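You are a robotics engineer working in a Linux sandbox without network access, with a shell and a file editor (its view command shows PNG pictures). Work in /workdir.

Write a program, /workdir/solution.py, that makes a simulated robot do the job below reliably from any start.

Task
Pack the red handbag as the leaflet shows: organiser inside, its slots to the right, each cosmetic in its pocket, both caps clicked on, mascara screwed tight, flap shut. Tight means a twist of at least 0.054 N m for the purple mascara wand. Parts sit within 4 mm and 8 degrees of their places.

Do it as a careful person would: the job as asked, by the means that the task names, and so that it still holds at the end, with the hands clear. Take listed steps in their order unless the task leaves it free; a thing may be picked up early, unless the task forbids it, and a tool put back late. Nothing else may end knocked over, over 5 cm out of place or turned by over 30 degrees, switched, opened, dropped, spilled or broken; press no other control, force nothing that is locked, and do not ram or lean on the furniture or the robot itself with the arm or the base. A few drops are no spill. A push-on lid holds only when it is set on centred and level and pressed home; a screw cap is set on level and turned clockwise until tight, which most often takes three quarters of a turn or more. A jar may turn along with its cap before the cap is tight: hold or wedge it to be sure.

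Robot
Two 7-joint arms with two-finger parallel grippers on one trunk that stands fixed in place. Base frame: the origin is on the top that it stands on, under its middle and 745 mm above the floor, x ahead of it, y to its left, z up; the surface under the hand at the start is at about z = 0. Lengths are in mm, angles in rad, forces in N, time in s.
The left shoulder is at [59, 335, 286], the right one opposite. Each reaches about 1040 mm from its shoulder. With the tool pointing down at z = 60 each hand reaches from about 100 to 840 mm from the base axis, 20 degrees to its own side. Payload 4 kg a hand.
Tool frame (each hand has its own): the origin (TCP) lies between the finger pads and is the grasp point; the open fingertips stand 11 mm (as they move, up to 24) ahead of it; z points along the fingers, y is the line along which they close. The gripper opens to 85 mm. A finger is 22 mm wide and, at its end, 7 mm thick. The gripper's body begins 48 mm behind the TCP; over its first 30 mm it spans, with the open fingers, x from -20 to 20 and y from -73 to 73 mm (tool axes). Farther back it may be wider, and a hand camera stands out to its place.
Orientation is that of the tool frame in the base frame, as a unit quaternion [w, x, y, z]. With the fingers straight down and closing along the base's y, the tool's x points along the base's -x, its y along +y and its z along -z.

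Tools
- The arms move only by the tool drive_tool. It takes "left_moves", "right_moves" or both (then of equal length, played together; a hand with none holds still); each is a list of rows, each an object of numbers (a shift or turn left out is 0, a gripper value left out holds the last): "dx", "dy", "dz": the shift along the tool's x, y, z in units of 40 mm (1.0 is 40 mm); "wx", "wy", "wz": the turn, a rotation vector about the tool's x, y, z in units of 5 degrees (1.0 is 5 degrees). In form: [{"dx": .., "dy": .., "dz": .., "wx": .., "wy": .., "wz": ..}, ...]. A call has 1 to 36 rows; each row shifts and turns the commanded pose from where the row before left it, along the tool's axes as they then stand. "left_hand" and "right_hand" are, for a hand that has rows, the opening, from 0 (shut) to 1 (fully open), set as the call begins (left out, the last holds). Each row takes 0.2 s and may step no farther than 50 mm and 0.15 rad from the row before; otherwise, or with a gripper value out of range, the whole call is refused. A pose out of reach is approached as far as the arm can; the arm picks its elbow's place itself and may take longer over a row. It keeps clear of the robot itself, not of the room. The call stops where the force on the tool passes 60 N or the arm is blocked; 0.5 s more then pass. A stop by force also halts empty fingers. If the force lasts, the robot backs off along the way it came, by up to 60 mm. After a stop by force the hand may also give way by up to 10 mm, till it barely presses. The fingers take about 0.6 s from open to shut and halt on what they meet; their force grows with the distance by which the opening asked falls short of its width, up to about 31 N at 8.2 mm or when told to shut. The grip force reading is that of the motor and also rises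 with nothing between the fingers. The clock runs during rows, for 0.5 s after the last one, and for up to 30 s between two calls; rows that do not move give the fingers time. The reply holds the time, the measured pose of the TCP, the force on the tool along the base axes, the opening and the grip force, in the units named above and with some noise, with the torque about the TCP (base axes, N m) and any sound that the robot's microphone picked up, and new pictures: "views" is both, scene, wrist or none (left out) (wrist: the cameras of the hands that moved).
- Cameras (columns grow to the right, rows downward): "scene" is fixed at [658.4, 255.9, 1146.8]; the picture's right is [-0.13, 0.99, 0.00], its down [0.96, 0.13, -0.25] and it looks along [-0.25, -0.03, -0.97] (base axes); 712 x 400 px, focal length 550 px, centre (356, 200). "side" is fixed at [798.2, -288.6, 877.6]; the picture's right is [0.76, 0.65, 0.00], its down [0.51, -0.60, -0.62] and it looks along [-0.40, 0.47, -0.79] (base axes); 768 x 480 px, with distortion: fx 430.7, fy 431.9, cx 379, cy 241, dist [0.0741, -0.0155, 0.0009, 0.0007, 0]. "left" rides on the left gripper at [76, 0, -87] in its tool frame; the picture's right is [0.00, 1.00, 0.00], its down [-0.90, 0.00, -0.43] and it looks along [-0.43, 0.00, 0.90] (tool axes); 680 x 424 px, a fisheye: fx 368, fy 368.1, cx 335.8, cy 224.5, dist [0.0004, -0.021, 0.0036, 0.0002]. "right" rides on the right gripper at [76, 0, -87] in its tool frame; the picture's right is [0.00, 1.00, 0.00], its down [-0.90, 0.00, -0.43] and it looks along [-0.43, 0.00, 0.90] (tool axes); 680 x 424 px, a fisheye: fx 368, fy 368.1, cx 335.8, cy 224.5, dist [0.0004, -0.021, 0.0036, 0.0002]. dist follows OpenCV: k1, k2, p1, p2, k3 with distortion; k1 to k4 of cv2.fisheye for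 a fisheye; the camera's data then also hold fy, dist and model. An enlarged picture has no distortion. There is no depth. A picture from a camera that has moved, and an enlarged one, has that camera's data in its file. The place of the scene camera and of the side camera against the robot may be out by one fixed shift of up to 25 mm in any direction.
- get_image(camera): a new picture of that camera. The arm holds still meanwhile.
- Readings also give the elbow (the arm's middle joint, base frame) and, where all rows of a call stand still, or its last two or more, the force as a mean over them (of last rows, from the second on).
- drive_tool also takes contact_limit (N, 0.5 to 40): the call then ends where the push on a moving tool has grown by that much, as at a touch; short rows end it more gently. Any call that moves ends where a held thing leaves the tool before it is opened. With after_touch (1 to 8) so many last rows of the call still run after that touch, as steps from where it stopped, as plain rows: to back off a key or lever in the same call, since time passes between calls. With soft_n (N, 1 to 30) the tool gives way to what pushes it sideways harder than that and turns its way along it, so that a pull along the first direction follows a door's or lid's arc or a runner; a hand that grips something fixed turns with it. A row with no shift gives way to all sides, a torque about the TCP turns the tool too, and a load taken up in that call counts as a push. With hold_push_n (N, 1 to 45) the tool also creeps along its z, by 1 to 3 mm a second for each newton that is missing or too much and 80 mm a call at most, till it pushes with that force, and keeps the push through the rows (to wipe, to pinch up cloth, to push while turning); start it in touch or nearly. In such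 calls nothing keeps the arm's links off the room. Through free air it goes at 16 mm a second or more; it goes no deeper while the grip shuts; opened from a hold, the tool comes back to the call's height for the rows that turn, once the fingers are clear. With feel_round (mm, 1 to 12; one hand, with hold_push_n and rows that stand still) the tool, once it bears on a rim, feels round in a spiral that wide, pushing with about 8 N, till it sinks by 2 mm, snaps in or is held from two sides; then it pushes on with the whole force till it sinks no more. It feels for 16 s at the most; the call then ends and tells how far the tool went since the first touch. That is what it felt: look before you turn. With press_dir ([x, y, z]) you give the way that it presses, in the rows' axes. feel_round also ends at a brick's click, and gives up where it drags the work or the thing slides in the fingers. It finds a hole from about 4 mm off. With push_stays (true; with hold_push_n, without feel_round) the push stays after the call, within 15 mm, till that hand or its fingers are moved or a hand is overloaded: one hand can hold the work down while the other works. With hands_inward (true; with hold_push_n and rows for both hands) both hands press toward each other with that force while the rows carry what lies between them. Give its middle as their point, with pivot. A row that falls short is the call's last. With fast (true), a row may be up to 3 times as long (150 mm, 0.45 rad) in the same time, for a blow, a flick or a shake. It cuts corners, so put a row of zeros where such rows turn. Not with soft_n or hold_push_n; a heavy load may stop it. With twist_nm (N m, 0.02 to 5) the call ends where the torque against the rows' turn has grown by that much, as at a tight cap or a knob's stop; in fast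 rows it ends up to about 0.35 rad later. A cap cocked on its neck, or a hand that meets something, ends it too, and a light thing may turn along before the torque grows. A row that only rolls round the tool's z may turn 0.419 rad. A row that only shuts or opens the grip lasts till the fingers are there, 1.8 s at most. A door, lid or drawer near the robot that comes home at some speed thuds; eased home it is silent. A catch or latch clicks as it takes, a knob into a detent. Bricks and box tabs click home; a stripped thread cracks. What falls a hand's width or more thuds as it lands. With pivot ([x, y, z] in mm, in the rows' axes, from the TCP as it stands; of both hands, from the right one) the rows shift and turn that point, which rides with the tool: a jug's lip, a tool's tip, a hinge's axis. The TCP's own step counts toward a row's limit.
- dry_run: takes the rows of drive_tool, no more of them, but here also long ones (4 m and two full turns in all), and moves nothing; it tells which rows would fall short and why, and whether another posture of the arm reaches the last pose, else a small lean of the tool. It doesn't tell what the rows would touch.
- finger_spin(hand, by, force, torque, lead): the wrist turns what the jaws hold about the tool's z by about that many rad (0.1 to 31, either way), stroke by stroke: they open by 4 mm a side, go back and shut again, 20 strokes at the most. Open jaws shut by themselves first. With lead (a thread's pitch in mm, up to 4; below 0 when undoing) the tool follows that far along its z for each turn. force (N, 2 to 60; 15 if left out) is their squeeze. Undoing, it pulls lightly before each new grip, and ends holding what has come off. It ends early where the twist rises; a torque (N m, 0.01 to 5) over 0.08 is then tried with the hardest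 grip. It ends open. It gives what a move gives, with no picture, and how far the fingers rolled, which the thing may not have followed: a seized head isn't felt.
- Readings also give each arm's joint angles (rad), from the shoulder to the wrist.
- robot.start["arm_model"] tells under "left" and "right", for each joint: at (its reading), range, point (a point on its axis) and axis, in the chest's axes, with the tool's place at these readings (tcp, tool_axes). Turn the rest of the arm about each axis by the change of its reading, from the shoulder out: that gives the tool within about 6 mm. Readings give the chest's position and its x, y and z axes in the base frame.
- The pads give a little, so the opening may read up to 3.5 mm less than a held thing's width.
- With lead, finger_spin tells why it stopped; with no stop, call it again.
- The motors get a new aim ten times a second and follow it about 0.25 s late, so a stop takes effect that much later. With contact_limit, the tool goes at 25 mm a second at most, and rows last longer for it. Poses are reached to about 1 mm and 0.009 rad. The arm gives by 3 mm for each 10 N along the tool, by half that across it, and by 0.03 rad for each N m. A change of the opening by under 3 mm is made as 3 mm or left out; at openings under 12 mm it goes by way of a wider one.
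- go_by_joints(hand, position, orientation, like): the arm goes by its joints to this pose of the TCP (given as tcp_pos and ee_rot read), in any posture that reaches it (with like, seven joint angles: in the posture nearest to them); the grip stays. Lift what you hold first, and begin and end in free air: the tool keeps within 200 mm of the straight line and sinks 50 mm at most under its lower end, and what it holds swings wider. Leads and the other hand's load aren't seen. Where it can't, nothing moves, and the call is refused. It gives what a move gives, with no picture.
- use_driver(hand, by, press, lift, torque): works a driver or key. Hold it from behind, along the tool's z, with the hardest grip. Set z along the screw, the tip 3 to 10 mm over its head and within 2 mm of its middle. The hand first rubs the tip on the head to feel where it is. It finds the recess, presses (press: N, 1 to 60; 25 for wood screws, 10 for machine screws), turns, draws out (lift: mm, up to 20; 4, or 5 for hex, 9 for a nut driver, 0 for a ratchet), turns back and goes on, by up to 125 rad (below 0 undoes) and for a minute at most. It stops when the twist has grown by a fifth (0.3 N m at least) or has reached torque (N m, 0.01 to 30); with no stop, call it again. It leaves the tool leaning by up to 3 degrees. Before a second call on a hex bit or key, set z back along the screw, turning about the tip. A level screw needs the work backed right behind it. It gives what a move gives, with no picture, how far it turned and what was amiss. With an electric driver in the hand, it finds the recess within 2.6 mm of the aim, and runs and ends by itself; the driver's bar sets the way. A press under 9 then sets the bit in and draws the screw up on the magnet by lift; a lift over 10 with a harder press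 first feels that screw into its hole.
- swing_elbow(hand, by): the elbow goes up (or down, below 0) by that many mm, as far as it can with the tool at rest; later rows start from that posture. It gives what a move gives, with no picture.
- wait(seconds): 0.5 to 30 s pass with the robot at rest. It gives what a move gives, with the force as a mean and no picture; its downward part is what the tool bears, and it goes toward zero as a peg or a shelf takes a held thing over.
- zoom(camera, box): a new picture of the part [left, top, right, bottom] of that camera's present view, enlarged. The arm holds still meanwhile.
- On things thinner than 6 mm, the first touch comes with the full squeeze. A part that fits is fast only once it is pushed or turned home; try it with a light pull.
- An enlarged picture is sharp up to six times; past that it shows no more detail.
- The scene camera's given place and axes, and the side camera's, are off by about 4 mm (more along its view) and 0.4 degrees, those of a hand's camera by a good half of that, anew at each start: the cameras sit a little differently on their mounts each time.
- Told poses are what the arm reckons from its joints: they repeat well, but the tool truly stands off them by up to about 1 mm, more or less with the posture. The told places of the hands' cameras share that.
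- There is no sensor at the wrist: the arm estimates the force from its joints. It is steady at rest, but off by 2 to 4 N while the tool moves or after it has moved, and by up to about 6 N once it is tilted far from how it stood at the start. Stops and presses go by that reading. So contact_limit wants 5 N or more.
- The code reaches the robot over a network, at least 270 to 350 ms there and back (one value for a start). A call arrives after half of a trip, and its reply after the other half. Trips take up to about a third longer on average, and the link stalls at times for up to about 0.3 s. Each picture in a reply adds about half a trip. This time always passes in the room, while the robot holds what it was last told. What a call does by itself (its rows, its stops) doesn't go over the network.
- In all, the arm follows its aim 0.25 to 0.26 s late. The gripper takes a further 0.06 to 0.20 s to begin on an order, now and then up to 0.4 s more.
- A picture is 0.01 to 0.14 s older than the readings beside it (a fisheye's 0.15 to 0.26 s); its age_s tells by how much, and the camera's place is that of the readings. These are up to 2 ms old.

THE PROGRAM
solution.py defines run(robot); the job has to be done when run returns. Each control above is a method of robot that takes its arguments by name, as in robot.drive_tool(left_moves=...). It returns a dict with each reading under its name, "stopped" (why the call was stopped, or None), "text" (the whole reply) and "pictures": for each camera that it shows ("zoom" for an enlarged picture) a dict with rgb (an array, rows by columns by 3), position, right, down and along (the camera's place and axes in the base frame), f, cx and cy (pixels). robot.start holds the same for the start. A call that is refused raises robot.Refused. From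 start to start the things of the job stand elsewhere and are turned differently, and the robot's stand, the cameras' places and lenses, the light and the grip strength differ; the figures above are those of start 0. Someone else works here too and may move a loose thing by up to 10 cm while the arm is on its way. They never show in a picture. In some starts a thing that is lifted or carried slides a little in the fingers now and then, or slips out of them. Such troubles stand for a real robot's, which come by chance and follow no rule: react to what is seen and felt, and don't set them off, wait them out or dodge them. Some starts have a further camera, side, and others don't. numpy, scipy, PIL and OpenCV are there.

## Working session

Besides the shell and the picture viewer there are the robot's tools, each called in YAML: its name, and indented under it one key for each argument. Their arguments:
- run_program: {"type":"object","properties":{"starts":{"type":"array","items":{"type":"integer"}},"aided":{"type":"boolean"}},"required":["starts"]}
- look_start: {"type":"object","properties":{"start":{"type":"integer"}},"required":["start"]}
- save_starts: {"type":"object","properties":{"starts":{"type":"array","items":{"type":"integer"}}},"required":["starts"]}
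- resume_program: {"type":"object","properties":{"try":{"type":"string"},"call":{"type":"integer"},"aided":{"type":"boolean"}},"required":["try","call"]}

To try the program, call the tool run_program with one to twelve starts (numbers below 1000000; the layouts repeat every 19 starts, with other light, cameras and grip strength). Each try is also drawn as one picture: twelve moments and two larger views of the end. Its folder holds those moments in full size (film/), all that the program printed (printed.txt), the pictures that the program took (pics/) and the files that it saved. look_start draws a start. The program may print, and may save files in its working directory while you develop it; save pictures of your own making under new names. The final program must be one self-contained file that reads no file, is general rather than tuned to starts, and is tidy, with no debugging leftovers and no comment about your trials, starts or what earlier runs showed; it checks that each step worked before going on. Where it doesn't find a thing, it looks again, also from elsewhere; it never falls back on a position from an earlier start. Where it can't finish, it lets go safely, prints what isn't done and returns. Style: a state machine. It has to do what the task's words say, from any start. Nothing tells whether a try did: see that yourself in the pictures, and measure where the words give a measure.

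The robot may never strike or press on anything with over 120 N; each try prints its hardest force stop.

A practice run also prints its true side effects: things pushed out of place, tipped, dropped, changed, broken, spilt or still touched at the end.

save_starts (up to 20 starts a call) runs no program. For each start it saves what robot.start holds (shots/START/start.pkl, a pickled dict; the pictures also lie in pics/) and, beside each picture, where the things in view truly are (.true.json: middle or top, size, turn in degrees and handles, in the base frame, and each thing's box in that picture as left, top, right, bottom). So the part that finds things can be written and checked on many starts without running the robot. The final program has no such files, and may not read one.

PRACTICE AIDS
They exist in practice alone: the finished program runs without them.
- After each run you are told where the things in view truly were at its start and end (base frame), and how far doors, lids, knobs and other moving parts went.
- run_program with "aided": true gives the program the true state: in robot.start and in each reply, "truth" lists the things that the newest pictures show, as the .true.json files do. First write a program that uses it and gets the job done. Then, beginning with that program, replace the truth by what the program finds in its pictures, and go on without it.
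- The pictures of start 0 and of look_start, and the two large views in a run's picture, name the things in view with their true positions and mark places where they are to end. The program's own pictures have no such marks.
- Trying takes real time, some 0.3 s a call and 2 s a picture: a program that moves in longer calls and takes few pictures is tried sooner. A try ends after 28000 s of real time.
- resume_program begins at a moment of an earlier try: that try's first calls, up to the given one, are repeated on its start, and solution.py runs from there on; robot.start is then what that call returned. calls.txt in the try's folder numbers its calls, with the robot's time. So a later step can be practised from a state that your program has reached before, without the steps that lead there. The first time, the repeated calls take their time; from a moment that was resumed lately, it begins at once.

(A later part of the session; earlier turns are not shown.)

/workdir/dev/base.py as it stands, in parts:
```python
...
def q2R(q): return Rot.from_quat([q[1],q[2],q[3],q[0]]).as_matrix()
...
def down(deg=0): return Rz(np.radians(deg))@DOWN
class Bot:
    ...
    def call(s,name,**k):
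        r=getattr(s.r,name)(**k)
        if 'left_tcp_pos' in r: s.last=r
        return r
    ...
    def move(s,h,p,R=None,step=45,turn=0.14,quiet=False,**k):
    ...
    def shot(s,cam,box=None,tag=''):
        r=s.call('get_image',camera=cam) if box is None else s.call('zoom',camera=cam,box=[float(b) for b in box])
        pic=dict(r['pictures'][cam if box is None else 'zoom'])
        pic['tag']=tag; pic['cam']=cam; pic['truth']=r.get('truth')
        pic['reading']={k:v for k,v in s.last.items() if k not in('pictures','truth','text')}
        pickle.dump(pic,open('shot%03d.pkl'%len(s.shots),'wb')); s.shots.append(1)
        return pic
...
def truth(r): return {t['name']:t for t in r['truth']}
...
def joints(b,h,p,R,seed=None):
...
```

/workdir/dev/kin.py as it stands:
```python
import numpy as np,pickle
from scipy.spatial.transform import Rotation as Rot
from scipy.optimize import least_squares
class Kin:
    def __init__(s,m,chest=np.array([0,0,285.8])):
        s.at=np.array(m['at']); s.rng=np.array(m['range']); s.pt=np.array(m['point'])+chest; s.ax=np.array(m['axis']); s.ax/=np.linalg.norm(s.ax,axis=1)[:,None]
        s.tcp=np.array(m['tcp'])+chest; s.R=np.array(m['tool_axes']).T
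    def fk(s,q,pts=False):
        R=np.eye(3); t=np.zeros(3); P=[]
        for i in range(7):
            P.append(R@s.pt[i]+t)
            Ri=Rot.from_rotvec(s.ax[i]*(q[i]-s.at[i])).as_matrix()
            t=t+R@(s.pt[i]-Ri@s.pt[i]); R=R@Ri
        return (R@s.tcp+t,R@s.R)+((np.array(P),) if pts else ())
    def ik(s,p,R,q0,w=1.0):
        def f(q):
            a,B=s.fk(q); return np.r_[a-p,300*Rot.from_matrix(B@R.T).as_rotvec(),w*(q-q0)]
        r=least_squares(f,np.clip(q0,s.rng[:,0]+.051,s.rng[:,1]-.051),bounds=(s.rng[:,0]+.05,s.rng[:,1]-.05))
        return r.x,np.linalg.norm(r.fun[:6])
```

View /workdir/my/a.png

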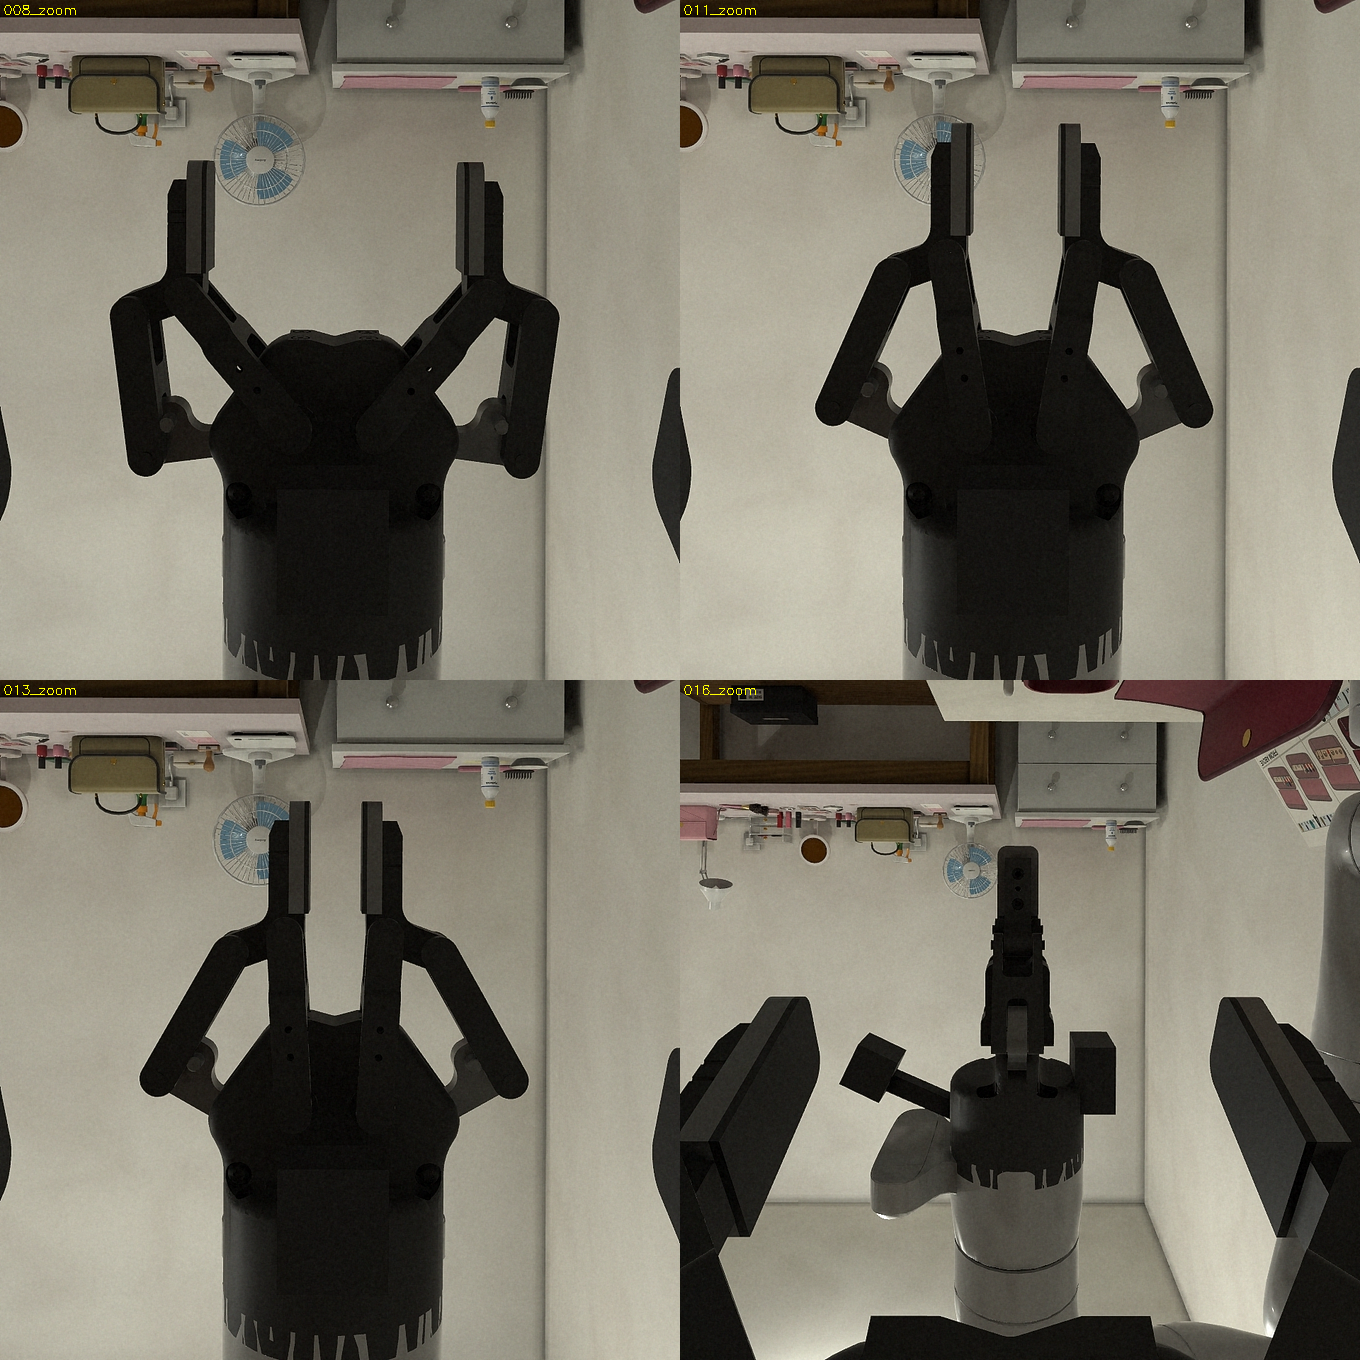

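```bash
cd /workdir; cat > dev/cam.py <<'E'
import numpy as np,cv2,pickle,glob
def load(run,i): return pickle.load(open(glob.glob('/workdir/runs/%03d_*'%run)[0]+'/shot%03d.pkl'%i,'rb'))
def proj(pic,P):
    P=np.asarray(P,float); M=np.array([pic['right'],pic['down'],pic['along']]); X=(P-pic['position'])@M.T
    x=X[...,0]/X[...,2]; y=X[...,1]/X[...,2]
    if pic.get('model')=='fisheye':
        r=np.hypot(X[...,0],X[...,1])+1e-9; th=np.arctan2(r,X[...,2]); k=pic['dist']
        td=th*(1+k[0]*th**2+k[1]*th**4+k[2]*th**6+k[3]*th**8); x=X[...,0]/r*td; y=X[...,1]/r*td
    elif pic.get('model')=='radial':
        k=pic['dist']; r2=x*x+y*y; g=1+k[0]*r2+k[1]*r2*r2+k[4]*r2**3
        x,y=x*g+2*k[2]*x*y+k[3]*(r2+2*x*x),y*g+k[2]*(r2+2*y*y)+2*k[3]*x*y
    return np.stack([pic['f']*x+pic['cx'],pic.get('fy',pic['f'])*y+pic['cy']],-1)
def rect(pic,o,u,v,ur,vr,s,grid=10,gain=1):
    U,V=np.meshgrid(np.arange(ur[0],ur[1],1/s),np.arange(vr[1],vr[0],-1/s))
    m=proj(pic,np.array(o)+U[...,None]*np.array(u)+V[...,None]*np.array(v)).astype(np.float32)-0.5
    im=cv2.remap(pic['rgb'][...,::-1].copy(),m[...,0],m[...,1],cv2.INTER_CUBIC)
    im=np.clip(255*(im/255.)**(1/gain),0,255).astype(np.uint8)
    if grid:
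        ov=im.copy()
        for a in range(int(np.ceil(ur[0]/grid))*grid,int(ur[1]),grid):
            x=int(round((a-ur[0])*s)); cv2.line(ov,(x,0),(x,9999),(0,255,0),1); cv2.putText(im,str(a),(x+2,10),0,0.35,(0,255,255),1);cv2.putText(ov,str(a),(x+2,10),0,0.35,(0,255,255),1)
        for a in range(int(np.ceil(vr[0]/grid))*grid,int(vr[1]),grid):
            y=int(round((vr[1]-a)*s)); cv2.line(ov,(0,y),(9999,y),(0,255,0),1); cv2.putText(im,str(a),(0,y-2),0,0.35,(0,255,255),1);cv2.putText(ov,str(a),(0,y-2),0,0.35,(0,255,255),1)
        im=cv2.addWeighted(im,0.7,ov,0.3,0)
    return im
E
python3 - <<'E'
import sys; sys.path.insert(0,'/workdir/dev')
from base import *; from cam import *
out=[]
for i in (2,1):
    p=load(6,i); r=p['reading']; R=q2R(r['left_ee_rot']); t=np.array(r['left_tcp_pos'])
    out.append(rect(p,t-R[:,0]*11,R[:,1],-R[:,2],(-75,75),(-30,110),4.5,gain=1.8))
p=load(6,3); r=p['reading']; R=q2R(r['left_ee_rot']); t=np.array(r['left_tcp_pos'])
out.append(rect(p,t,R[:,0],-R[:,2],(-80,120),(-30,180),3,gain=1.8))
a=np.hstack(out)
out=[]
for i in (7,9,11,13,17):
    p=load(6,i); r=p['reading']; R=q2R(r['left_ee_rot']); t=np.array(r['left_tcp_pos'])
    out.append(rect(p,t,R[:,1],-R[:,2],(-27,27),(-90,25),7.2,gain=1.5))
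b=np.hstack(out); b=cv2.copyMakeBorder(b,0,0,0,a.shape[1]-b.shape[1],0)
cv2.imwrite('my/a.png',np.vstack([a,b]))
E
```

```text
(no output)
```

View /workdir/my/a.png

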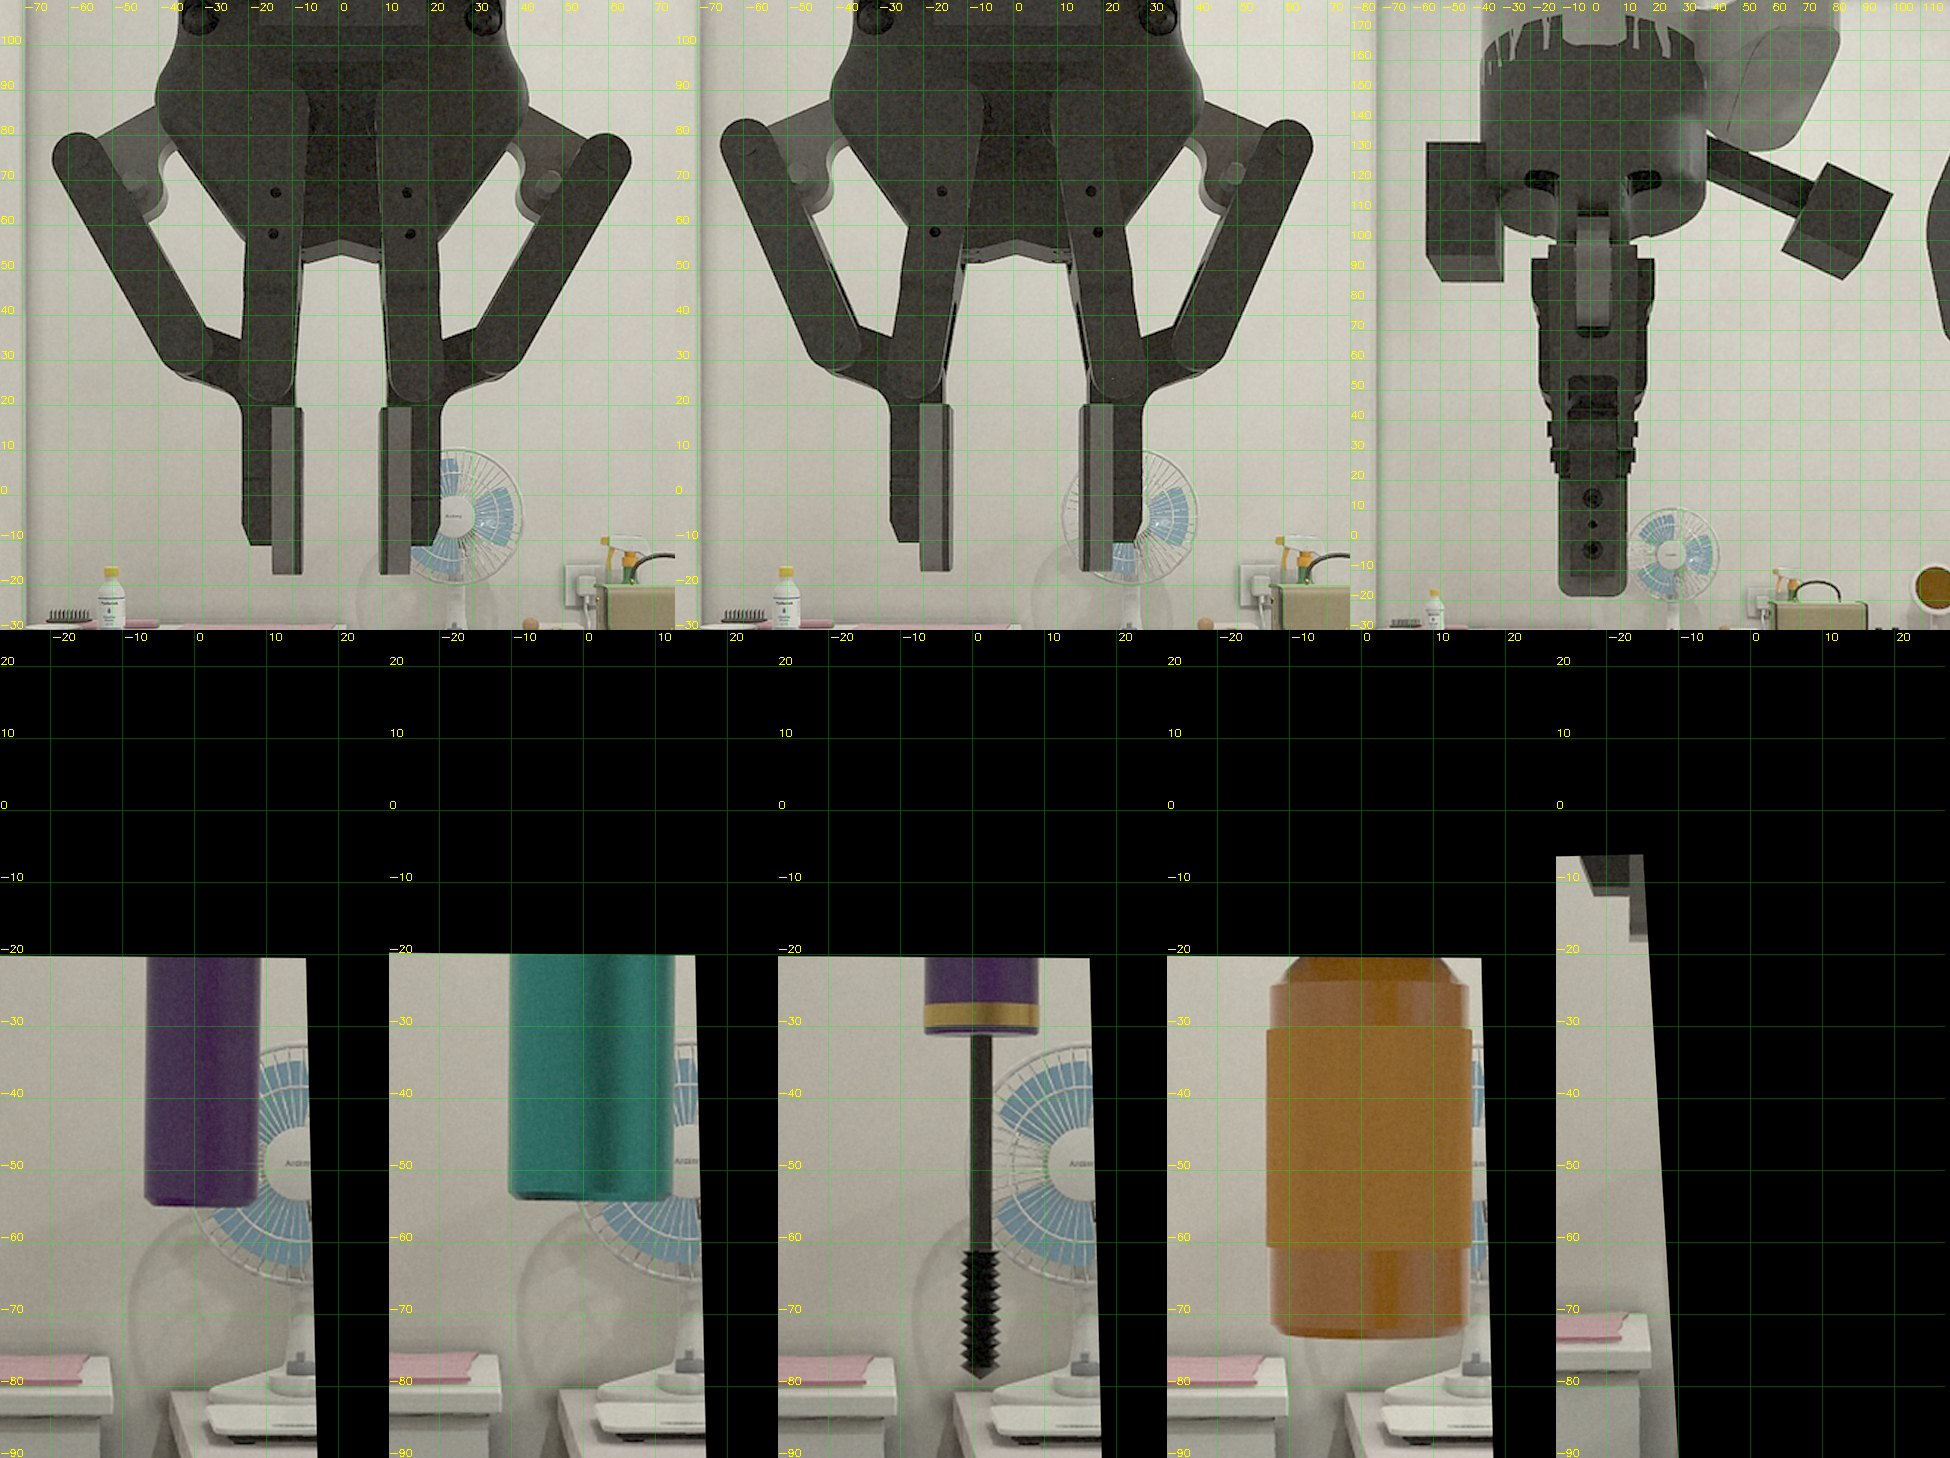

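```bash
cd /workdir; cat > solution.py <<'E'
import sys; sys.path.insert(0,'/workdir/dev')
from base import *
def run(robot):
    b=Bot(robot); T=truth(robot.start)
    joints(b,'right',[330,-400,400],down(-90))
    joints(b,'left',[290,290,330],down(-180))
    # how commands are followed
    for d in ([0,0,0],[1,0,0],[1,0,0],[-1,0,0],[-1,0,0],[0,.5,0],[0,.5,0],[0,-.5,0],[0,-.5,0],[0,0,.3],[0,0,-.3],[30,0,0],[0,0,0],[-30,0,0],[0,0,0],[0,30,0],[0,-30,0],[0,0,30],[0,0,-30],[0,0,0]):
        r=b.call('drive_tool',left_moves=[dict(zip(('dx','dy','dz'),[x/40 for x in d]))]); print(d,r['left_tcp_pos'],r['left_ee_rot'],r['left_contact_force'],r['left_joint angles'])
    for yaw,p in ((-180,[300,290,260]),(-180,[360,290,260]),(-90,[360,250,260]),(-270,[360,330,260])):
        b.move('left',p,down(yaw)); b.shot('left',[100,0,580,330])
    for yaw,p in ((-180,[300,30,260]),(-180,[215,32,200]),(-180,[255,32,200]),(-90,[255,0,200]),(-270,[255,64,200])):
        b.move('left',p,down(yaw)); b.shot('left',[110,0,570,330])
E
```

```text
(no output)
```

run_program:
  starts: [12]
  aided: true

```text
start 12: the program ran to its end; ended at 62 s after 40 calls; force stops 0; side effects: none; picture: runs/007_start12/film.png
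truly, at the start (base frame, mm): red handbag middle [360.0, 290.0, 80.0], turned 90.0 degrees; beige organiser middle [255.0, 32.0, 72.0], turned 90.0 degrees; gold lipstick middle [403.0, -101.0, 36.0], turned 13.0 degrees; purple mascara middle [375.0, 30.0, 41.0], turned 90.0 degrees; teal perfume spray middle [375.0, 100.0, 50.0], turned 90.0 degrees; orange serum bottle middle [420.0, 490.0, 69.0], turned 90.0 degrees; pink highlighter carton middle [310.0, 510.0, 46.0], turned 90.0 degrees; black blusher compact middle [310.0, 590.0, 40.0], turned 90.0 degrees; gold lipstick cap middle [528.0, -66.0, 10.0], turned 32.0 degrees; purple mascara wand middle [455.0, 30.0, 70.0], turned 90.0 degrees; teal perfume cap middle [455.0, 100.0, 35.0], turned 90.0 degrees; steel wand stand middle [455.0, 30.0, 49.0], turned 90.0 degrees; red handbag flap middle [250.0, 290.0, 163.0], turned to 172.0 degrees (shut 0.0, open 172.0); white work board middle [350.0, 290.0, 11.0], turned 90.0 degrees
truly, at the end (base frame, mm): red handbag middle [360.0, 290.0, 80.0], turned 90.0 degrees; beige organiser middle [255.0, 32.0, 72.0], turned 90.0 degrees; gold lipstick middle [403.0, -101.0, 36.0], turned 13.0 degrees; purple mascara middle [375.0, 30.0, 41.0], turned 90.0 degrees; teal perfume spray middle [375.0, 100.0, 50.0], turned 90.0 degrees; orange serum bottle middle [420.0, 490.0, 69.0], turned 90.0 degrees; pink highlighter carton middle [310.0, 510.0, 46.0], turned 90.0 degrees; black blusher compact middle [310.0, 590.0, 40.0], turned 90.0 degrees; gold lipstick cap middle [528.0, -66.0, 10.0], turned 32.0 degrees; purple mascara wand middle [455.0, 30.0, 70.0], turned 90.0 degrees; teal perfume cap middle [455.0, 100.0, 35.0], turned 90.0 degrees; red handbag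 flap middle [250.0, 290.0, 163.0], turned to 172.0 degrees (shut 0.0, open 172.0); steel wand stand middle [455.0, 30.0, 49.0], turned 90.0 degrees; white work board middle [350.0, 290.0, 11.0], turned 90.0 degrees
truly, parts that move: red handbag flap turns from 0 (shut) to 172 (open) degrees: 172 at the start, 172 to 172 on the way, 172 at the end
001, 0.0] [-1.4, 1.0, 0.3] [0.209, -0.159, -0.07, 1.927, -0.009, 1.375, -0.274]
[0, -30, 0] [289.8, 290.5, 329.6] [0.002, 1.0, -0.001, 0.0] [-0.4, -0.5, 0.6] [0.169, -0.18, 0.007, 1.944, -0.002, 1.377, -0.162]
[0, 0, 30] [290.3, 289.9, 299.7] [0.0, 1.0, -0.001, -0.002] [-1.0, 0.9, 2.1] [0.169, -0.157, 0.002, 2.026, 0.0, 1.276, -0.166]
[0, 0, -30] [290.2, 290.0, 330.2] [0.0, 1.0, -0.001, 0.001] [-1.4, -0.9, 1.3] [0.168, -0.182, 0.002, 1.944, 0.0, 1.375, -0.166]
[0, 0, 0] [290.1, 290.0, 329.7] [0.0, 1.0, -0.001, 0.0] [-1.5, -1.0, 1.4] [0.168, -0.178, 0.002, 1.944, 0.0, 1.377, -0.166]
move left [300. 290. 260.] err [-0.4 -0.2 -0.2] [-0.    0.23 -0.11] F [-3.0, 0.2, 2.2] op 85.2 0.1 None  t 33.8
move left [360. 290. 260.] err [0.4 0.9 0.3] [-0.    0.11  0.34] F [1.9, 0.9, 1.1] op 85.2 0.0 None  t 35.5
move left [360. 250. 260.] err [-0.3 -1.2  0.4] [ 0.16 -0.49  0.08] F [-0.9, 1.0, 0.9] op 85.2 0.0 None  t 39.1
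move left [360. 330. 260.] err [-0.5 -2.1  0.1] [-0.08  0.08 -8.11] F [0.4, -1.1, 1.7] op 85.2 0.0 None left hand out of reach, approached as far as the arm can: row 23 (row 23: joint 6, 7 at its end (1 is at the shoulder); short by 3.0 mm and 0.14 rad) t 48.2
move left [300.  30. 260.] err [ 59.5 297.9   0.1] [ -0.13  -0.   -98.11] F [0.4, -1.3, 1.8] op 85.2 0.1 None left hand out of reach, approached as far as the arm can: row 1 (row 1: joint 6, 7 at its end (1 is at the shoulder); short by 23.0 mm and 0.14 rad) t 49.7
move left [215.  32. 200.] err [143.5 295.7  60.1] [ -0.13  -0.   -98.11] F [-0.2, -0.2, 1.8] op 85.2 0.0 None left hand out of reach, approached as far as the arm can: row 1 (row 1: joint 6, 7 at its end (1 is at the shoulder); short by 25.0 mm and 0.122 rad) t 51.2
move left [255.  32. 200.] err [101.6 295.1  59.2] [ -0.13  -0.   -97.54] F [0.0, -0.3, 2.1] op 85.2 0.1 None left hand out of reach, approached as far as the arm can: row 1 (row 1: joint 6, 7 at its end (1 is at the shoulder); short by 23.0 mm and 0.122 rad) t 52.7
move left [255.   0. 200.] err [15.2 51.8  9.1] [ 0.08 -0.25 27.07] F [0.0, 0.3, 0.2] op 85.2 0.0 None left hand out of reach, approached as far as the arm can: row 19 (row 19: the arm would meet the robot's body; short by 8.0 mm and 0.07 rad) t 57.8
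move left [255.  64. 200.] err [ 6.7 -3.6  3. ] [ -0.17  -0.17 -64.12] F [-1.4, -0.3, 1.6] op 85.2 0.0 None left hand out of reach, approached as far as the arm can: row 12 (row 12: joint 6, 7 at its end (1 is at the shoulder); short by 1.0 mm and 0.052 rad) t 61.5
```

```bash
cd /workdir; head -22 runs/007_start12/printed.txt | cut -c1-200
```

```text
joints right [330, -400, 400] [-0.25 -0.08  0.01  1.64  0.    1.58  1.83] 5.8581836374424396e-05 -> [-0.202, -0.089, 0.054, 1.644, 0.002, 1.581, 1.827] [329.9, -400.2, 400.3]  3.7
joints left [290, 290, 330] [ 0.17 -0.18  0.    1.94  0.    1.38 -0.17] 3.264455123656633e-05 -> [0.176, -0.18, 0.007, 1.943, 0.002, 1.379, -0.168] [289.8, 289.8, 330.1]  12.3
[0, 0, 0] [289.9, 289.8, 330.1] [0.0, 1.0, -0.001, 0.0] [0.5, 1.1, 2.2] [0.176, -0.18, 0.007, 1.943, 0.002, 1.379, -0.168]
[1, 0, 0] [291.1, 290.3, 330.1] [0.0, 1.0, -0.001, 0.0] [-0.5, 0.0, 2.4] [0.176, -0.176, 0.009, 1.941, 0.002, 1.377, -0.166]
[1, 0, 0] [291.8, 290.3, 330.1] [0.0, 1.0, -0.001, 0.0] [-1.1, -0.2, 2.0] [0.175, -0.175, 0.009, 1.939, 0.002, 1.377, -0.166]
[-1, 0, 0] [290.9, 290.1, 329.8] [0.0, 1.0, -0.001, 0.0] [-1.5, 0.8, 1.8] [0.176, -0.176, 0.009, 1.943, 0.002, 1.377, -0.168]
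[-1, 0, 0] [289.7, 289.7, 329.9] [0.0, 1.0, -0.001, 0.0] [-1.8, 0.5, 2.2] [0.176, -0.18, 0.007, 1.944, 0.002, 1.377, -0.169]
[0, 0.5, 0] [289.8, 289.7, 329.9] [0.0, 1.0, -0.001, 0.0] [-1.6, 0.6, 2.4] [0.176, -0.18, 0.007, 1.943, 0.002, 1.377, -0.168]
[0, 0.5, 0] [290.3, 289.0, 329.8] [0.0, 1.0, -0.001, 0.0] [-1.7, 0.8, 2.4] [0.178, -0.178, 0.005, 1.943, 0.002, 1.377, -0.171]
[0, -0.5, 0] [290.1, 289.9, 329.7] [0.0, 1.0, -0.001, 0.0] [-2.3, 1.1, 2.1] [0.176, -0.18, 0.007, 1.944, 0.002, 1.377, -0.168]
[0, -0.5, 0] [290.1, 289.9, 329.7] [0.0, 1.0, -0.001, 0.0] [-2.5, 1.0, 2.1] [0.176, -0.18, 0.007, 1.944, 0.002, 1.377, -0.168]
[0, 0, 0.3] [290.1, 289.9, 329.7] [0.0, 1.0, -0.001, 0.0] [-2.4, 1.0, 2.0] [0.176, -0.18, 0.007, 1.944, 0.002, 1.377, -0.168]
[0, 0, -0.3] [290.1, 289.9, 329.7] [0.0, 1.0, -0.001, 0.0] [-2.4, 1.0, 2.0] [0.176, -0.18, 0.007, 1.944, 0.002, 1.377, -0.168]
[30, 0, 0] [320.3, 290.2, 330.0] [0.0, 1.0, -0.001, -0.002] [0.2, 0.2, 0.1] [0.169, -0.103, 0.021, 1.881, 0.002, 1.367, -0.148]
[0, 0, 0] [320.2, 289.9, 329.9] [0.0, 1.0, -0.001, 0.0] [-0.4, 0.2, -0.1] [0.171, -0.105, 0.019, 1.883, 0.002, 1.363, -0.15]
[-30, 0, 0] [289.6, 290.2, 329.7] [0.0, 1.0, 0.0, 0.001] [-2.4, -1.2, 1.8] [0.175, -0.182, 0.005, 1.946, 0.002, 1.375, -0.168]
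[0, 0, 0] [289.8, 290.0, 329.9] [0.0, 1.0, -0.001, 0.0] [-2.0, -1.4, 1.9] [0.175, -0.18, 0.005, 1.944, 0.002, 1.377, -0.168]
[0, 30, 0] [290.3, 259.4, 330.0] [-0.002, 1.0, -0.001, 0.0] [-1.4, 1.0, 0.3] [0.209, -0.159, -0.07, 1.927, -0.009, 1.375, -0.274]
[0, -30, 0] [289.8, 290.5, 329.6] [0.002, 1.0, -0.001, 0.0] [-0.4, -0.5, 0.6] [0.169, -0.18, 0.007, 1.944, -0.002, 1.377, -0.162]
[0, 0, 30] [290.3, 289.9, 299.7] [0.0, 1.0, -0.001, -0.002] [-1.0, 0.9, 2.1] [0.169, -0.157, 0.002, 2.026, 0.0, 1.276, -0.166]
[0, 0, -30] [290.2, 290.0, 330.2] [0.0, 1.0, -0.001, 0.001] [-1.4, -0.9, 1.3] [0.168, -0.182, 0.002, 1.944, 0.0, 1.375, -0.166]
[0, 0, 0] [290.1, 290.0, 329.7] [0.0, 1.0, -0.001, 0.0] [-1.5, -1.0, 1.4] [0.168, -0.178, 0.002, 1.944, 0.0, 1.377, -0.166]
```

```bash
cd /workdir; mkdir -p src; cat > src/a_motion.py <<'E'
import cv2
import numpy as np
from scipy.optimize import least_squares
from scipy.spatial.transform import Rotation

UP = np.array([0.0, 0.0, 1.0])


# ---------------------------------------------------------------- geometry

def rotvec(v):
    return cv2.Rodrigues(np.asarray(v, float))[0]


def unrot(matrix):
    return Rotation.from_matrix(matrix).as_rotvec()


def about_z(angle):
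    c, s = np.cos(angle), np.sin(angle)
    return np.array([[c, -s, 0.0], [s, c, 0.0], [0.0, 0.0, 1.0]])


def wrap(angle):
    return (angle + np.pi) % (2 * np.pi) - np.pi


def unit(v):
    v = np.asarray(v, float)
    return v / (np.linalg.norm(v, axis=-1, keepdims=True) + 1e-12)


def at_height(p, z):
    return np.array([p[0], p[1], z], float)


def heading(angle):
    return np.array([np.cos(angle), np.sin(angle), 0.0])


def tool_axes(psi, lean=0.0):
    """Fingers down, camera on the side psi; a positive lean swings the fingertips toward the camera."""
    return about_z(psi) @ np.diag([1.0, -1.0, -1.0]) @ rotvec([0.0, lean, 0.0])


def tip_reach(opening):
    """How far the fingertips stand ahead of the TCP at this opening."""
    return float(np.interp(opening, [0, 20, 40, 60, 85], [24.2, 23.8, 22.0, 18.6, 11.0]))


# ---------------------------------------------------------------- arms

class Trouble(Exception):
    """A step did not work; the state machine decides whether to try it again."""


class Arm:
    """One arm, moved to absolute poses by keeping track of what it has been commanded."""

    def __init__(self, robot, side):
        self.robot, self.side = robot, side
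        self.reading = robot.start
        model = robot.start["arm_model"][side]
        chest = np.array(robot.start["chest position"], float)
        self.home = np.array(model["at"])
        self.limits = np.array(model["range"])
        self.points = np.array(model["point"]) + chest
        self.axes = unit(model["axis"])
        self.tcp = np.array(model["tcp"]) + chest
        self.tcp_axes = np.array(model["tool_axes"]).T
        self.shoulder = self.points[1]
        self.aim_p, self.aim_r = self.pose()
        self.heard = ""

    def read(self, name):
        return self.reading[f"{self.side}_{name}"]

    def pose(self):
        w, x, y, z = self.read("ee_rot")
        return np.array(self.read("tcp_pos"), float), Rotation.from_quat([x, y, z, w]).as_matrix()

    @property
    def opening(self):
        return self.read("opening")

    def call(self, name, **arguments):
        self.reading = getattr(self.robot, name)(**arguments)
        self.heard = self.reading["text"]
        return self.reading

    def forward(self, joints):
        turn, shift = np.eye(3), np.zeros(3)
        for point, axis, angle in zip(self.points, self.axes, joints - self.home):
            step = rotvec(axis * angle)
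            shift = shift + turn @ (point - step @ point)
            turn = turn @ step
        return turn @ self.tcp + shift, turn @ self.tcp_axes

    def twist(self, p, psi):
        """The wrist's roll at this pose: zero with the camera facing away from the shoulder."""
        return wrap(psi - np.arctan2(p[1] - self.shoulder[1], p[0] - self.shoulder[0]))

    def posture(self, p, psi, lean=0.0):
        """Joint angles with the elbow up for this pose, and by how much they miss it."""
        sign = 1.0 if self.side == "right" else -1.0
        azimuth = np.arctan2(p[1] - self.shoulder[1], p[0] - self.shoulder[0])
        low, high = self.limits[:, 0] + 0.08, self.limits[:, 1] - 0.08
        seed = np.clip([sign * azimuth, 0.5, 0, 1.7, 0, 0.9, sign * self.twist(p, psi)], low + 1e-3, high - 1e-3)
        axes = tool_axes(psi, lean)
        weights = np.array([0.1, 0.1, 1.0, 0.1, 0.3, 0.1, 0.05])

        def miss(joints):
            q, r = self.forward(joints)
            return np.r_[q - p, 300 * cv2.Rodrigues(r @ axes.T)[0].ravel(), weights * (joints - seed)]

        fit = least_squares(miss, seed, bounds=(low, high), max_nfev=40)
        return fit.x, float(np.linalg.norm(fit.fun[:6]))

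    def reaches(self, p, psi, lean=0.0):
        return abs(self.twist(p, psi)) < 2.75 and self.posture(p, psi, lean)[1] < 1.0

    def jump(self, p, psi, lean=0.0):
        """Go by the joints, through free air, into the elbow-up posture."""
        p, axes = np.asarray(p, float), tool_axes(psi, lean)
        x, y, z, w = Rotation.from_matrix(axes).as_quat()
        self.call("go_by_joints", hand=self.side, position=p.tolist(), orientation=[w, x, y, z],
                  like=self.posture(p, psi, lean)[0].tolist())
        self.aim_p, self.aim_r = p, axes

    def rows_to(self, start, goal, step):
        (p0, r0), (p1, r1) = start, goal
        psi0, psi1 = (np.arctan2(r[0, 1], -r[1, 1]) for r in (r0, r1))
        swing = wrap(psi1 - self.twist(p1, psi1) - psi0 + self.twist(p0, psi0))
        yaw = self.twist(p1, psi1) - self.twist(p0, psi0) + swing
        rest = unrot((about_z(yaw) @ r0).T @ r1)
        turn_step = min(0.14, 0.012 * step + 0.02)
        count = max(1, int(np.ceil(max(np.linalg.norm(p1 - p0) / step, (abs(yaw) + np.linalg.norm(rest)) / turn_step))))
        rows, now = [], r0
        for k in range(1, count + 1):
            then = about_z(yaw * k / count) @ r0 @ rotvec(rest * k / count)
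            values = np.r_[now.T @ (p1 - p0) / count / 40.0, np.degrees(unrot(now.T @ then)) / 5.0]
            rows.append(dict(zip(("dx", "dy", "dz", "wx", "wy", "wz"), values.tolist())))
            now = then
        return rows

    def drive(self, rows, opening=None, **options):
        """Play rows; tell whether they all ran as commanded."""
        if opening is not None:
            options[f"{self.side}_hand"] = float(np.clip(opening / 85.0, 0.0, 1.0))
        for first in range(0, len(rows), 36):
            reply = self.call("drive_tool", **{f"{self.side}_moves": rows[first:first + 36]}, **options)
            if reply["stopped"] or "out of reach" in reply["text"]:
                self.aim_p, self.aim_r = self.pose()
                return False
        return True

    def path(self, goals, opening=None, settle=0, **options):
        """Move along straight lines through goals, each (position, axes or None, mm per row)."""
        rows, now = [], (self.aim_p, self.aim_r)
        for p, axes, step in goals:
            goal = (np.asarray(p, float), now[1] if axes is None else axes)
            if np.linalg.norm(goal[0] - now[0]) > 0.02 or np.abs(goal[1] - now[1]).max() > 1e-4:
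                rows += [{}] * bool(rows) + self.rows_to(now, goal, step)
            now = goal
        if not self.drive(rows + [{}] * max(settle, not rows), opening, **options):
            return False
        self.aim_p, self.aim_r = now
        p, axes = self.pose()
        if np.linalg.norm(p - self.aim_p) > 6.0 and not options:
            self.aim_p, self.aim_r = p, axes
            return False
        if settle >= 2 and not options:
            self.aim_p = self.aim_p + 0.3 * (p - self.aim_p)
            self.aim_r = self.aim_r @ rotvec(0.3 * unrot(self.aim_r.T @ axes))
        return True

    def go(self, p, axes=None, step=45.0, **options):
        return self.path([(p, axes, step)], **options)

    def grip(self, opening):
        """Set the jaws and give the opening they came to."""
        self.drive([{}], opening)
        return self.opening
E
cat > dev/dv.py <<'E'
"""dev helpers: wraps robot to log calls"""
import sys,pickle,numpy as np,glob
np.set_printoptions(precision=2,suppress=True,linewidth=200)
def extra(r):
    keep=[l for l in r['text'].split('\n') if not l.startswith(('t:','left_','right_','chest','left joints','right joints','stops so far'))]
    return ' | '.join(keep)
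class Log:
    def __init__(s,robot,verbose=True):
        s.r=robot; s.start=dict(robot.start); s.Refused=robot.Refused; s.n=0; s.k=0; s.truth={}; s.v=verbose
        if 'arm_model' not in s.start: s.start['arm_model']=pickle.load(open('/workdir/shots/0/start.pkl','rb'))['arm_model']
        s.upd(robot.start); s.last=robot.start
    def upd(s,r):
        for t in r.get('truth') or []: s.truth[t['name']]=t
    def __getattr__(s,name):
        def f(**k):
            r=getattr(s.r,name)(**k); s.n+=1; s.upd(r)
            if 'left_tcp_pos' in r: s.last=r
            if name in('zoom','get_image'):
                pic=dict(list(r['pictures'].values())[0]); pic['cam']=k['camera']; pic['truth']=r.get('truth'); pic['reading']={a:v for a,v in s.last.items() if a not in('pictures','truth','text')}
                pickle.dump(pic,open('shot%03d.pkl'%s.k,'wb'))
                if s.v: print(' #%d shot %d'%(s.n,s.k),k['camera'])
                s.k+=1
            elif s.v and name!='dry_run':
                h=k.get('hand') or ('right' if 'right_moves' in k else 'left')
                o={a:v for a,v in k.items() if not a.endswith('_moves') and a not in('position','orientation','like','hand')}
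                print(' #%d'%s.n,name[:5],h[0],len(k.get(h+'_moves',[])),o or '',r[h+'_tcp_pos'],'F',r[h+'_contact_force'],'M',r[h+'_moment'],'op',r[h+'_opening'],r[h+'_gripper_force'],r['stopped'] or '',extra(r),'t',r['t'])
            return r
        return f
def source(*parts):
    return '\n\n'.join(open(f).read() for f in sorted(glob.glob('/workdir/src/*.py')) if not parts or f.split('/')[-1][0] in parts)
E
cat > solution.py <<'E'
import sys; sys.path.insert(0,'/workdir/dev')
from dv import *
exec(source('a'))
rad=np.radians
def run(robot):
    robot=Log(robot); L=Arm(robot,'left'); R=Arm(robot,'right')
    R.jump([330,-400,400],0.); L.jump([330,290,330],0.)
    for psi,p in ((0,[300,290,260]),(0,[360,290,260]),(90,[360,250,260]),(-90,[360,330,260]),(0,[330,30,260]),(0,[255,32,200]),(0,[215,32,200]),(-90,[255,64,200]),(-170,[290,32,200]),(70,[255,0,200]),(0,[380,0,200]),(-90,[420,0,200])):
        L.go(p,tool_axes(rad(psi)),settle=2); robot.zoom(camera='left',box=[110,0,570,330])
    L.go([300,400,300],tool_axes(0)); L.go([230,520,260],tool_axes(rad(90)),settle=2); robot.zoom(camera='left',box=[110,0,570,330])
E
```

```text
(no output)
```

run_program:
  starts: [12]
  aided: true

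```text
start 12: the program ran to its end; ended at 70 s after 29 calls; force stops 0; side effects: none; picture: runs/008_start12/film.png
truly, at the start (base frame, mm): red handbag middle [360.0, 290.0, 80.0], turned 90.0 degrees; beige organiser middle [255.0, 32.0, 72.0], turned 90.0 degrees; gold lipstick middle [403.0, -101.0, 36.0], turned 13.0 degrees; purple mascara middle [375.0, 30.0, 41.0], turned 90.0 degrees; teal perfume spray middle [375.0, 100.0, 50.0], turned 90.0 degrees; orange serum bottle middle [420.0, 490.0, 69.0], turned 90.0 degrees; pink highlighter carton middle [310.0, 510.0, 46.0], turned 90.0 degrees; black blusher compact middle [310.0, 590.0, 40.0], turned 90.0 degrees; gold lipstick cap middle [528.0, -66.0, 10.0], turned 32.0 degrees; purple mascara wand middle [455.0, 30.0, 70.0], turned 90.0 degrees; teal perfume cap middle [455.0, 100.0, 35.0], turned 90.0 degrees; steel wand stand middle [455.0, 30.0, 49.0], turned 90.0 degrees; red handbag flap middle [250.0, 290.0, 163.0], turned to 172.0 degrees (shut 0.0, open 172.0); white work board middle [350.0, 290.0, 11.0], turned 90.0 degrees
truly, at the end (base frame, mm): red handbag middle [360.0, 290.0, 80.0], turned 90.0 degrees; beige organiser middle [255.0, 32.0, 72.0], turned 90.0 degrees; gold lipstick middle [403.0, -101.0, 36.0], turned 13.0 degrees; purple mascara middle [375.0, 30.0, 41.0], turned 90.0 degrees; teal perfume spray middle [375.0, 100.0, 50.0], turned 90.0 degrees; orange serum bottle middle [420.0, 490.0, 69.0], turned 90.0 degrees; pink highlighter carton middle [310.0, 510.0, 46.0], turned 90.0 degrees; black blusher compact middle [310.0, 590.0, 40.0], turned 90.0 degrees; gold lipstick cap middle [528.0, -66.0, 10.0], turned 32.0 degrees;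 purple mascara wand middle [455.0, 30.0, 70.0], turned 90.0 degrees; teal perfume cap middle [455.0, 100.0, 35.0], turned 90.0 degrees; red handbag flap middle [250.0, 290.0, 163.0], turned to 172.0 degrees (shut 0.0, open 172.0); handbag leaflet middle [6.0, 642.0, 133.0], turned 97.0 degrees; white work board middle [350.0, 290.0, 11.0], turned 90.0 degrees
truly, parts that move: red handbag flap turns from 0 (shut) to 172 (open) degrees: 172 at the start, 172 to 172 on the way, 172 at the end
 #1 go_by r 0  [330.3, -400.2, 400.1] F [-0.2, 1.1, 0.0] M [-0.21, -0.08, 0.01] op 85.2 0.3   t 6.8
 #2 go_by l 0  [329.7, 289.8, 330.1] F [-0.9, 1.9, 2.6] M [-0.12, 0.0, 0.06] op 85.2 0.0   t 15.6
 #3 drive l 4  [300.0, 289.8, 260.6] F [0.8, -0.6, 1.0] M [0.17, 0.21, 0.13] op 85.2 0.0   t 17.1
 #4 shot 0 left
 #5 drive l 4  [360.1, 290.1, 259.7] F [-0.9, 0.2, 1.9] M [-0.25, -0.06, -0.21] op 85.2 0.1   t 19.2
 #6 shot 1 left
 #7 drive l 14  [360.0, 250.0, 259.6] F [0.5, 1.9, 1.3] M [-0.24, 0.14, 0.11] op 85.2 0.0   t 23.3
 #8 shot 2 left
 #9 drive l 25  [360.0, 329.8, 259.3] F [-2.3, 1.1, 1.1] M [-0.17, -0.49, 0.04] op 85.2 0.0   t 29.6
 #10 shot 3 left
 #11 drive l 14  [330.2, 29.8, 259.3] F [0.3, -0.5, -0.1] M [-0.02, 0.06, -0.04] op 85.2 0.0   t 33.8
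 #12 shot 4 left
 #13 drive l 5  [254.7, 32.0, 200.0] F [0.7, 1.0, 1.4] M [-0.1, 0.12, 0.09] op 85.2 0.0   t 36.0
 #14 shot 5 left
 #15 drive l 3  [214.4, 32.7, 200.0] F [-0.6, 1.0, 1.2] M [-0.02, -0.12, 0.03] op 85.2 0.1   t 37.9
 #16 shot 6 left
 #17 drive l 14  [255.0, 63.7, 200.0] F [-1.0, -0.5, 1.3] M [-0.08, -0.24, 0.08] op 85.2 0.2   t 42.0
 #18 shot 7 left
 #19 drive l 12  [290.0, 32.1, 199.6] F [1.2, -0.3, 0.6] M [-0.13, 0.23, 0.05] op 85.2 0.0   t 45.7
 #20 shot 8 left
 #21 drive l 32  [254.5, -0.0, 200.2] F [0.5, -1.1, 0.3] M [0.21, 0.15, -0.03] op 85.2 0.0   t 53.4
 #22 shot 9 left
 #23 drive l 11  [379.8, -0.5, 199.6] F [0.0, -0.1, 1.0] M [0.0, -0.15, 0.14] op 85.2 0.1   t 56.8
 #24 shot 10 left
 #25 drive l 14  [420.1, -0.2, 199.8] F [-0.8, 0.4, 0.7] M [-0.25, 0.05, -0.04] op 85.2 0.0   t 60.9
 #26 shot 11 left
 #27 drive l 12  [301.2, 400.2, 299.4] F [-0.8, 1.1, 0.5] M [-0.18, -0.17, -0.1] op 85.2 0.1   t 65.3
 #28 drive l 14  [232.0, 519.8, 259.6] F [-1.0, -1.2, 3.1] M [0.16, -0.2, 0.07] op 85.2 0.0   t 68.9
 #29 shot 12 left
```

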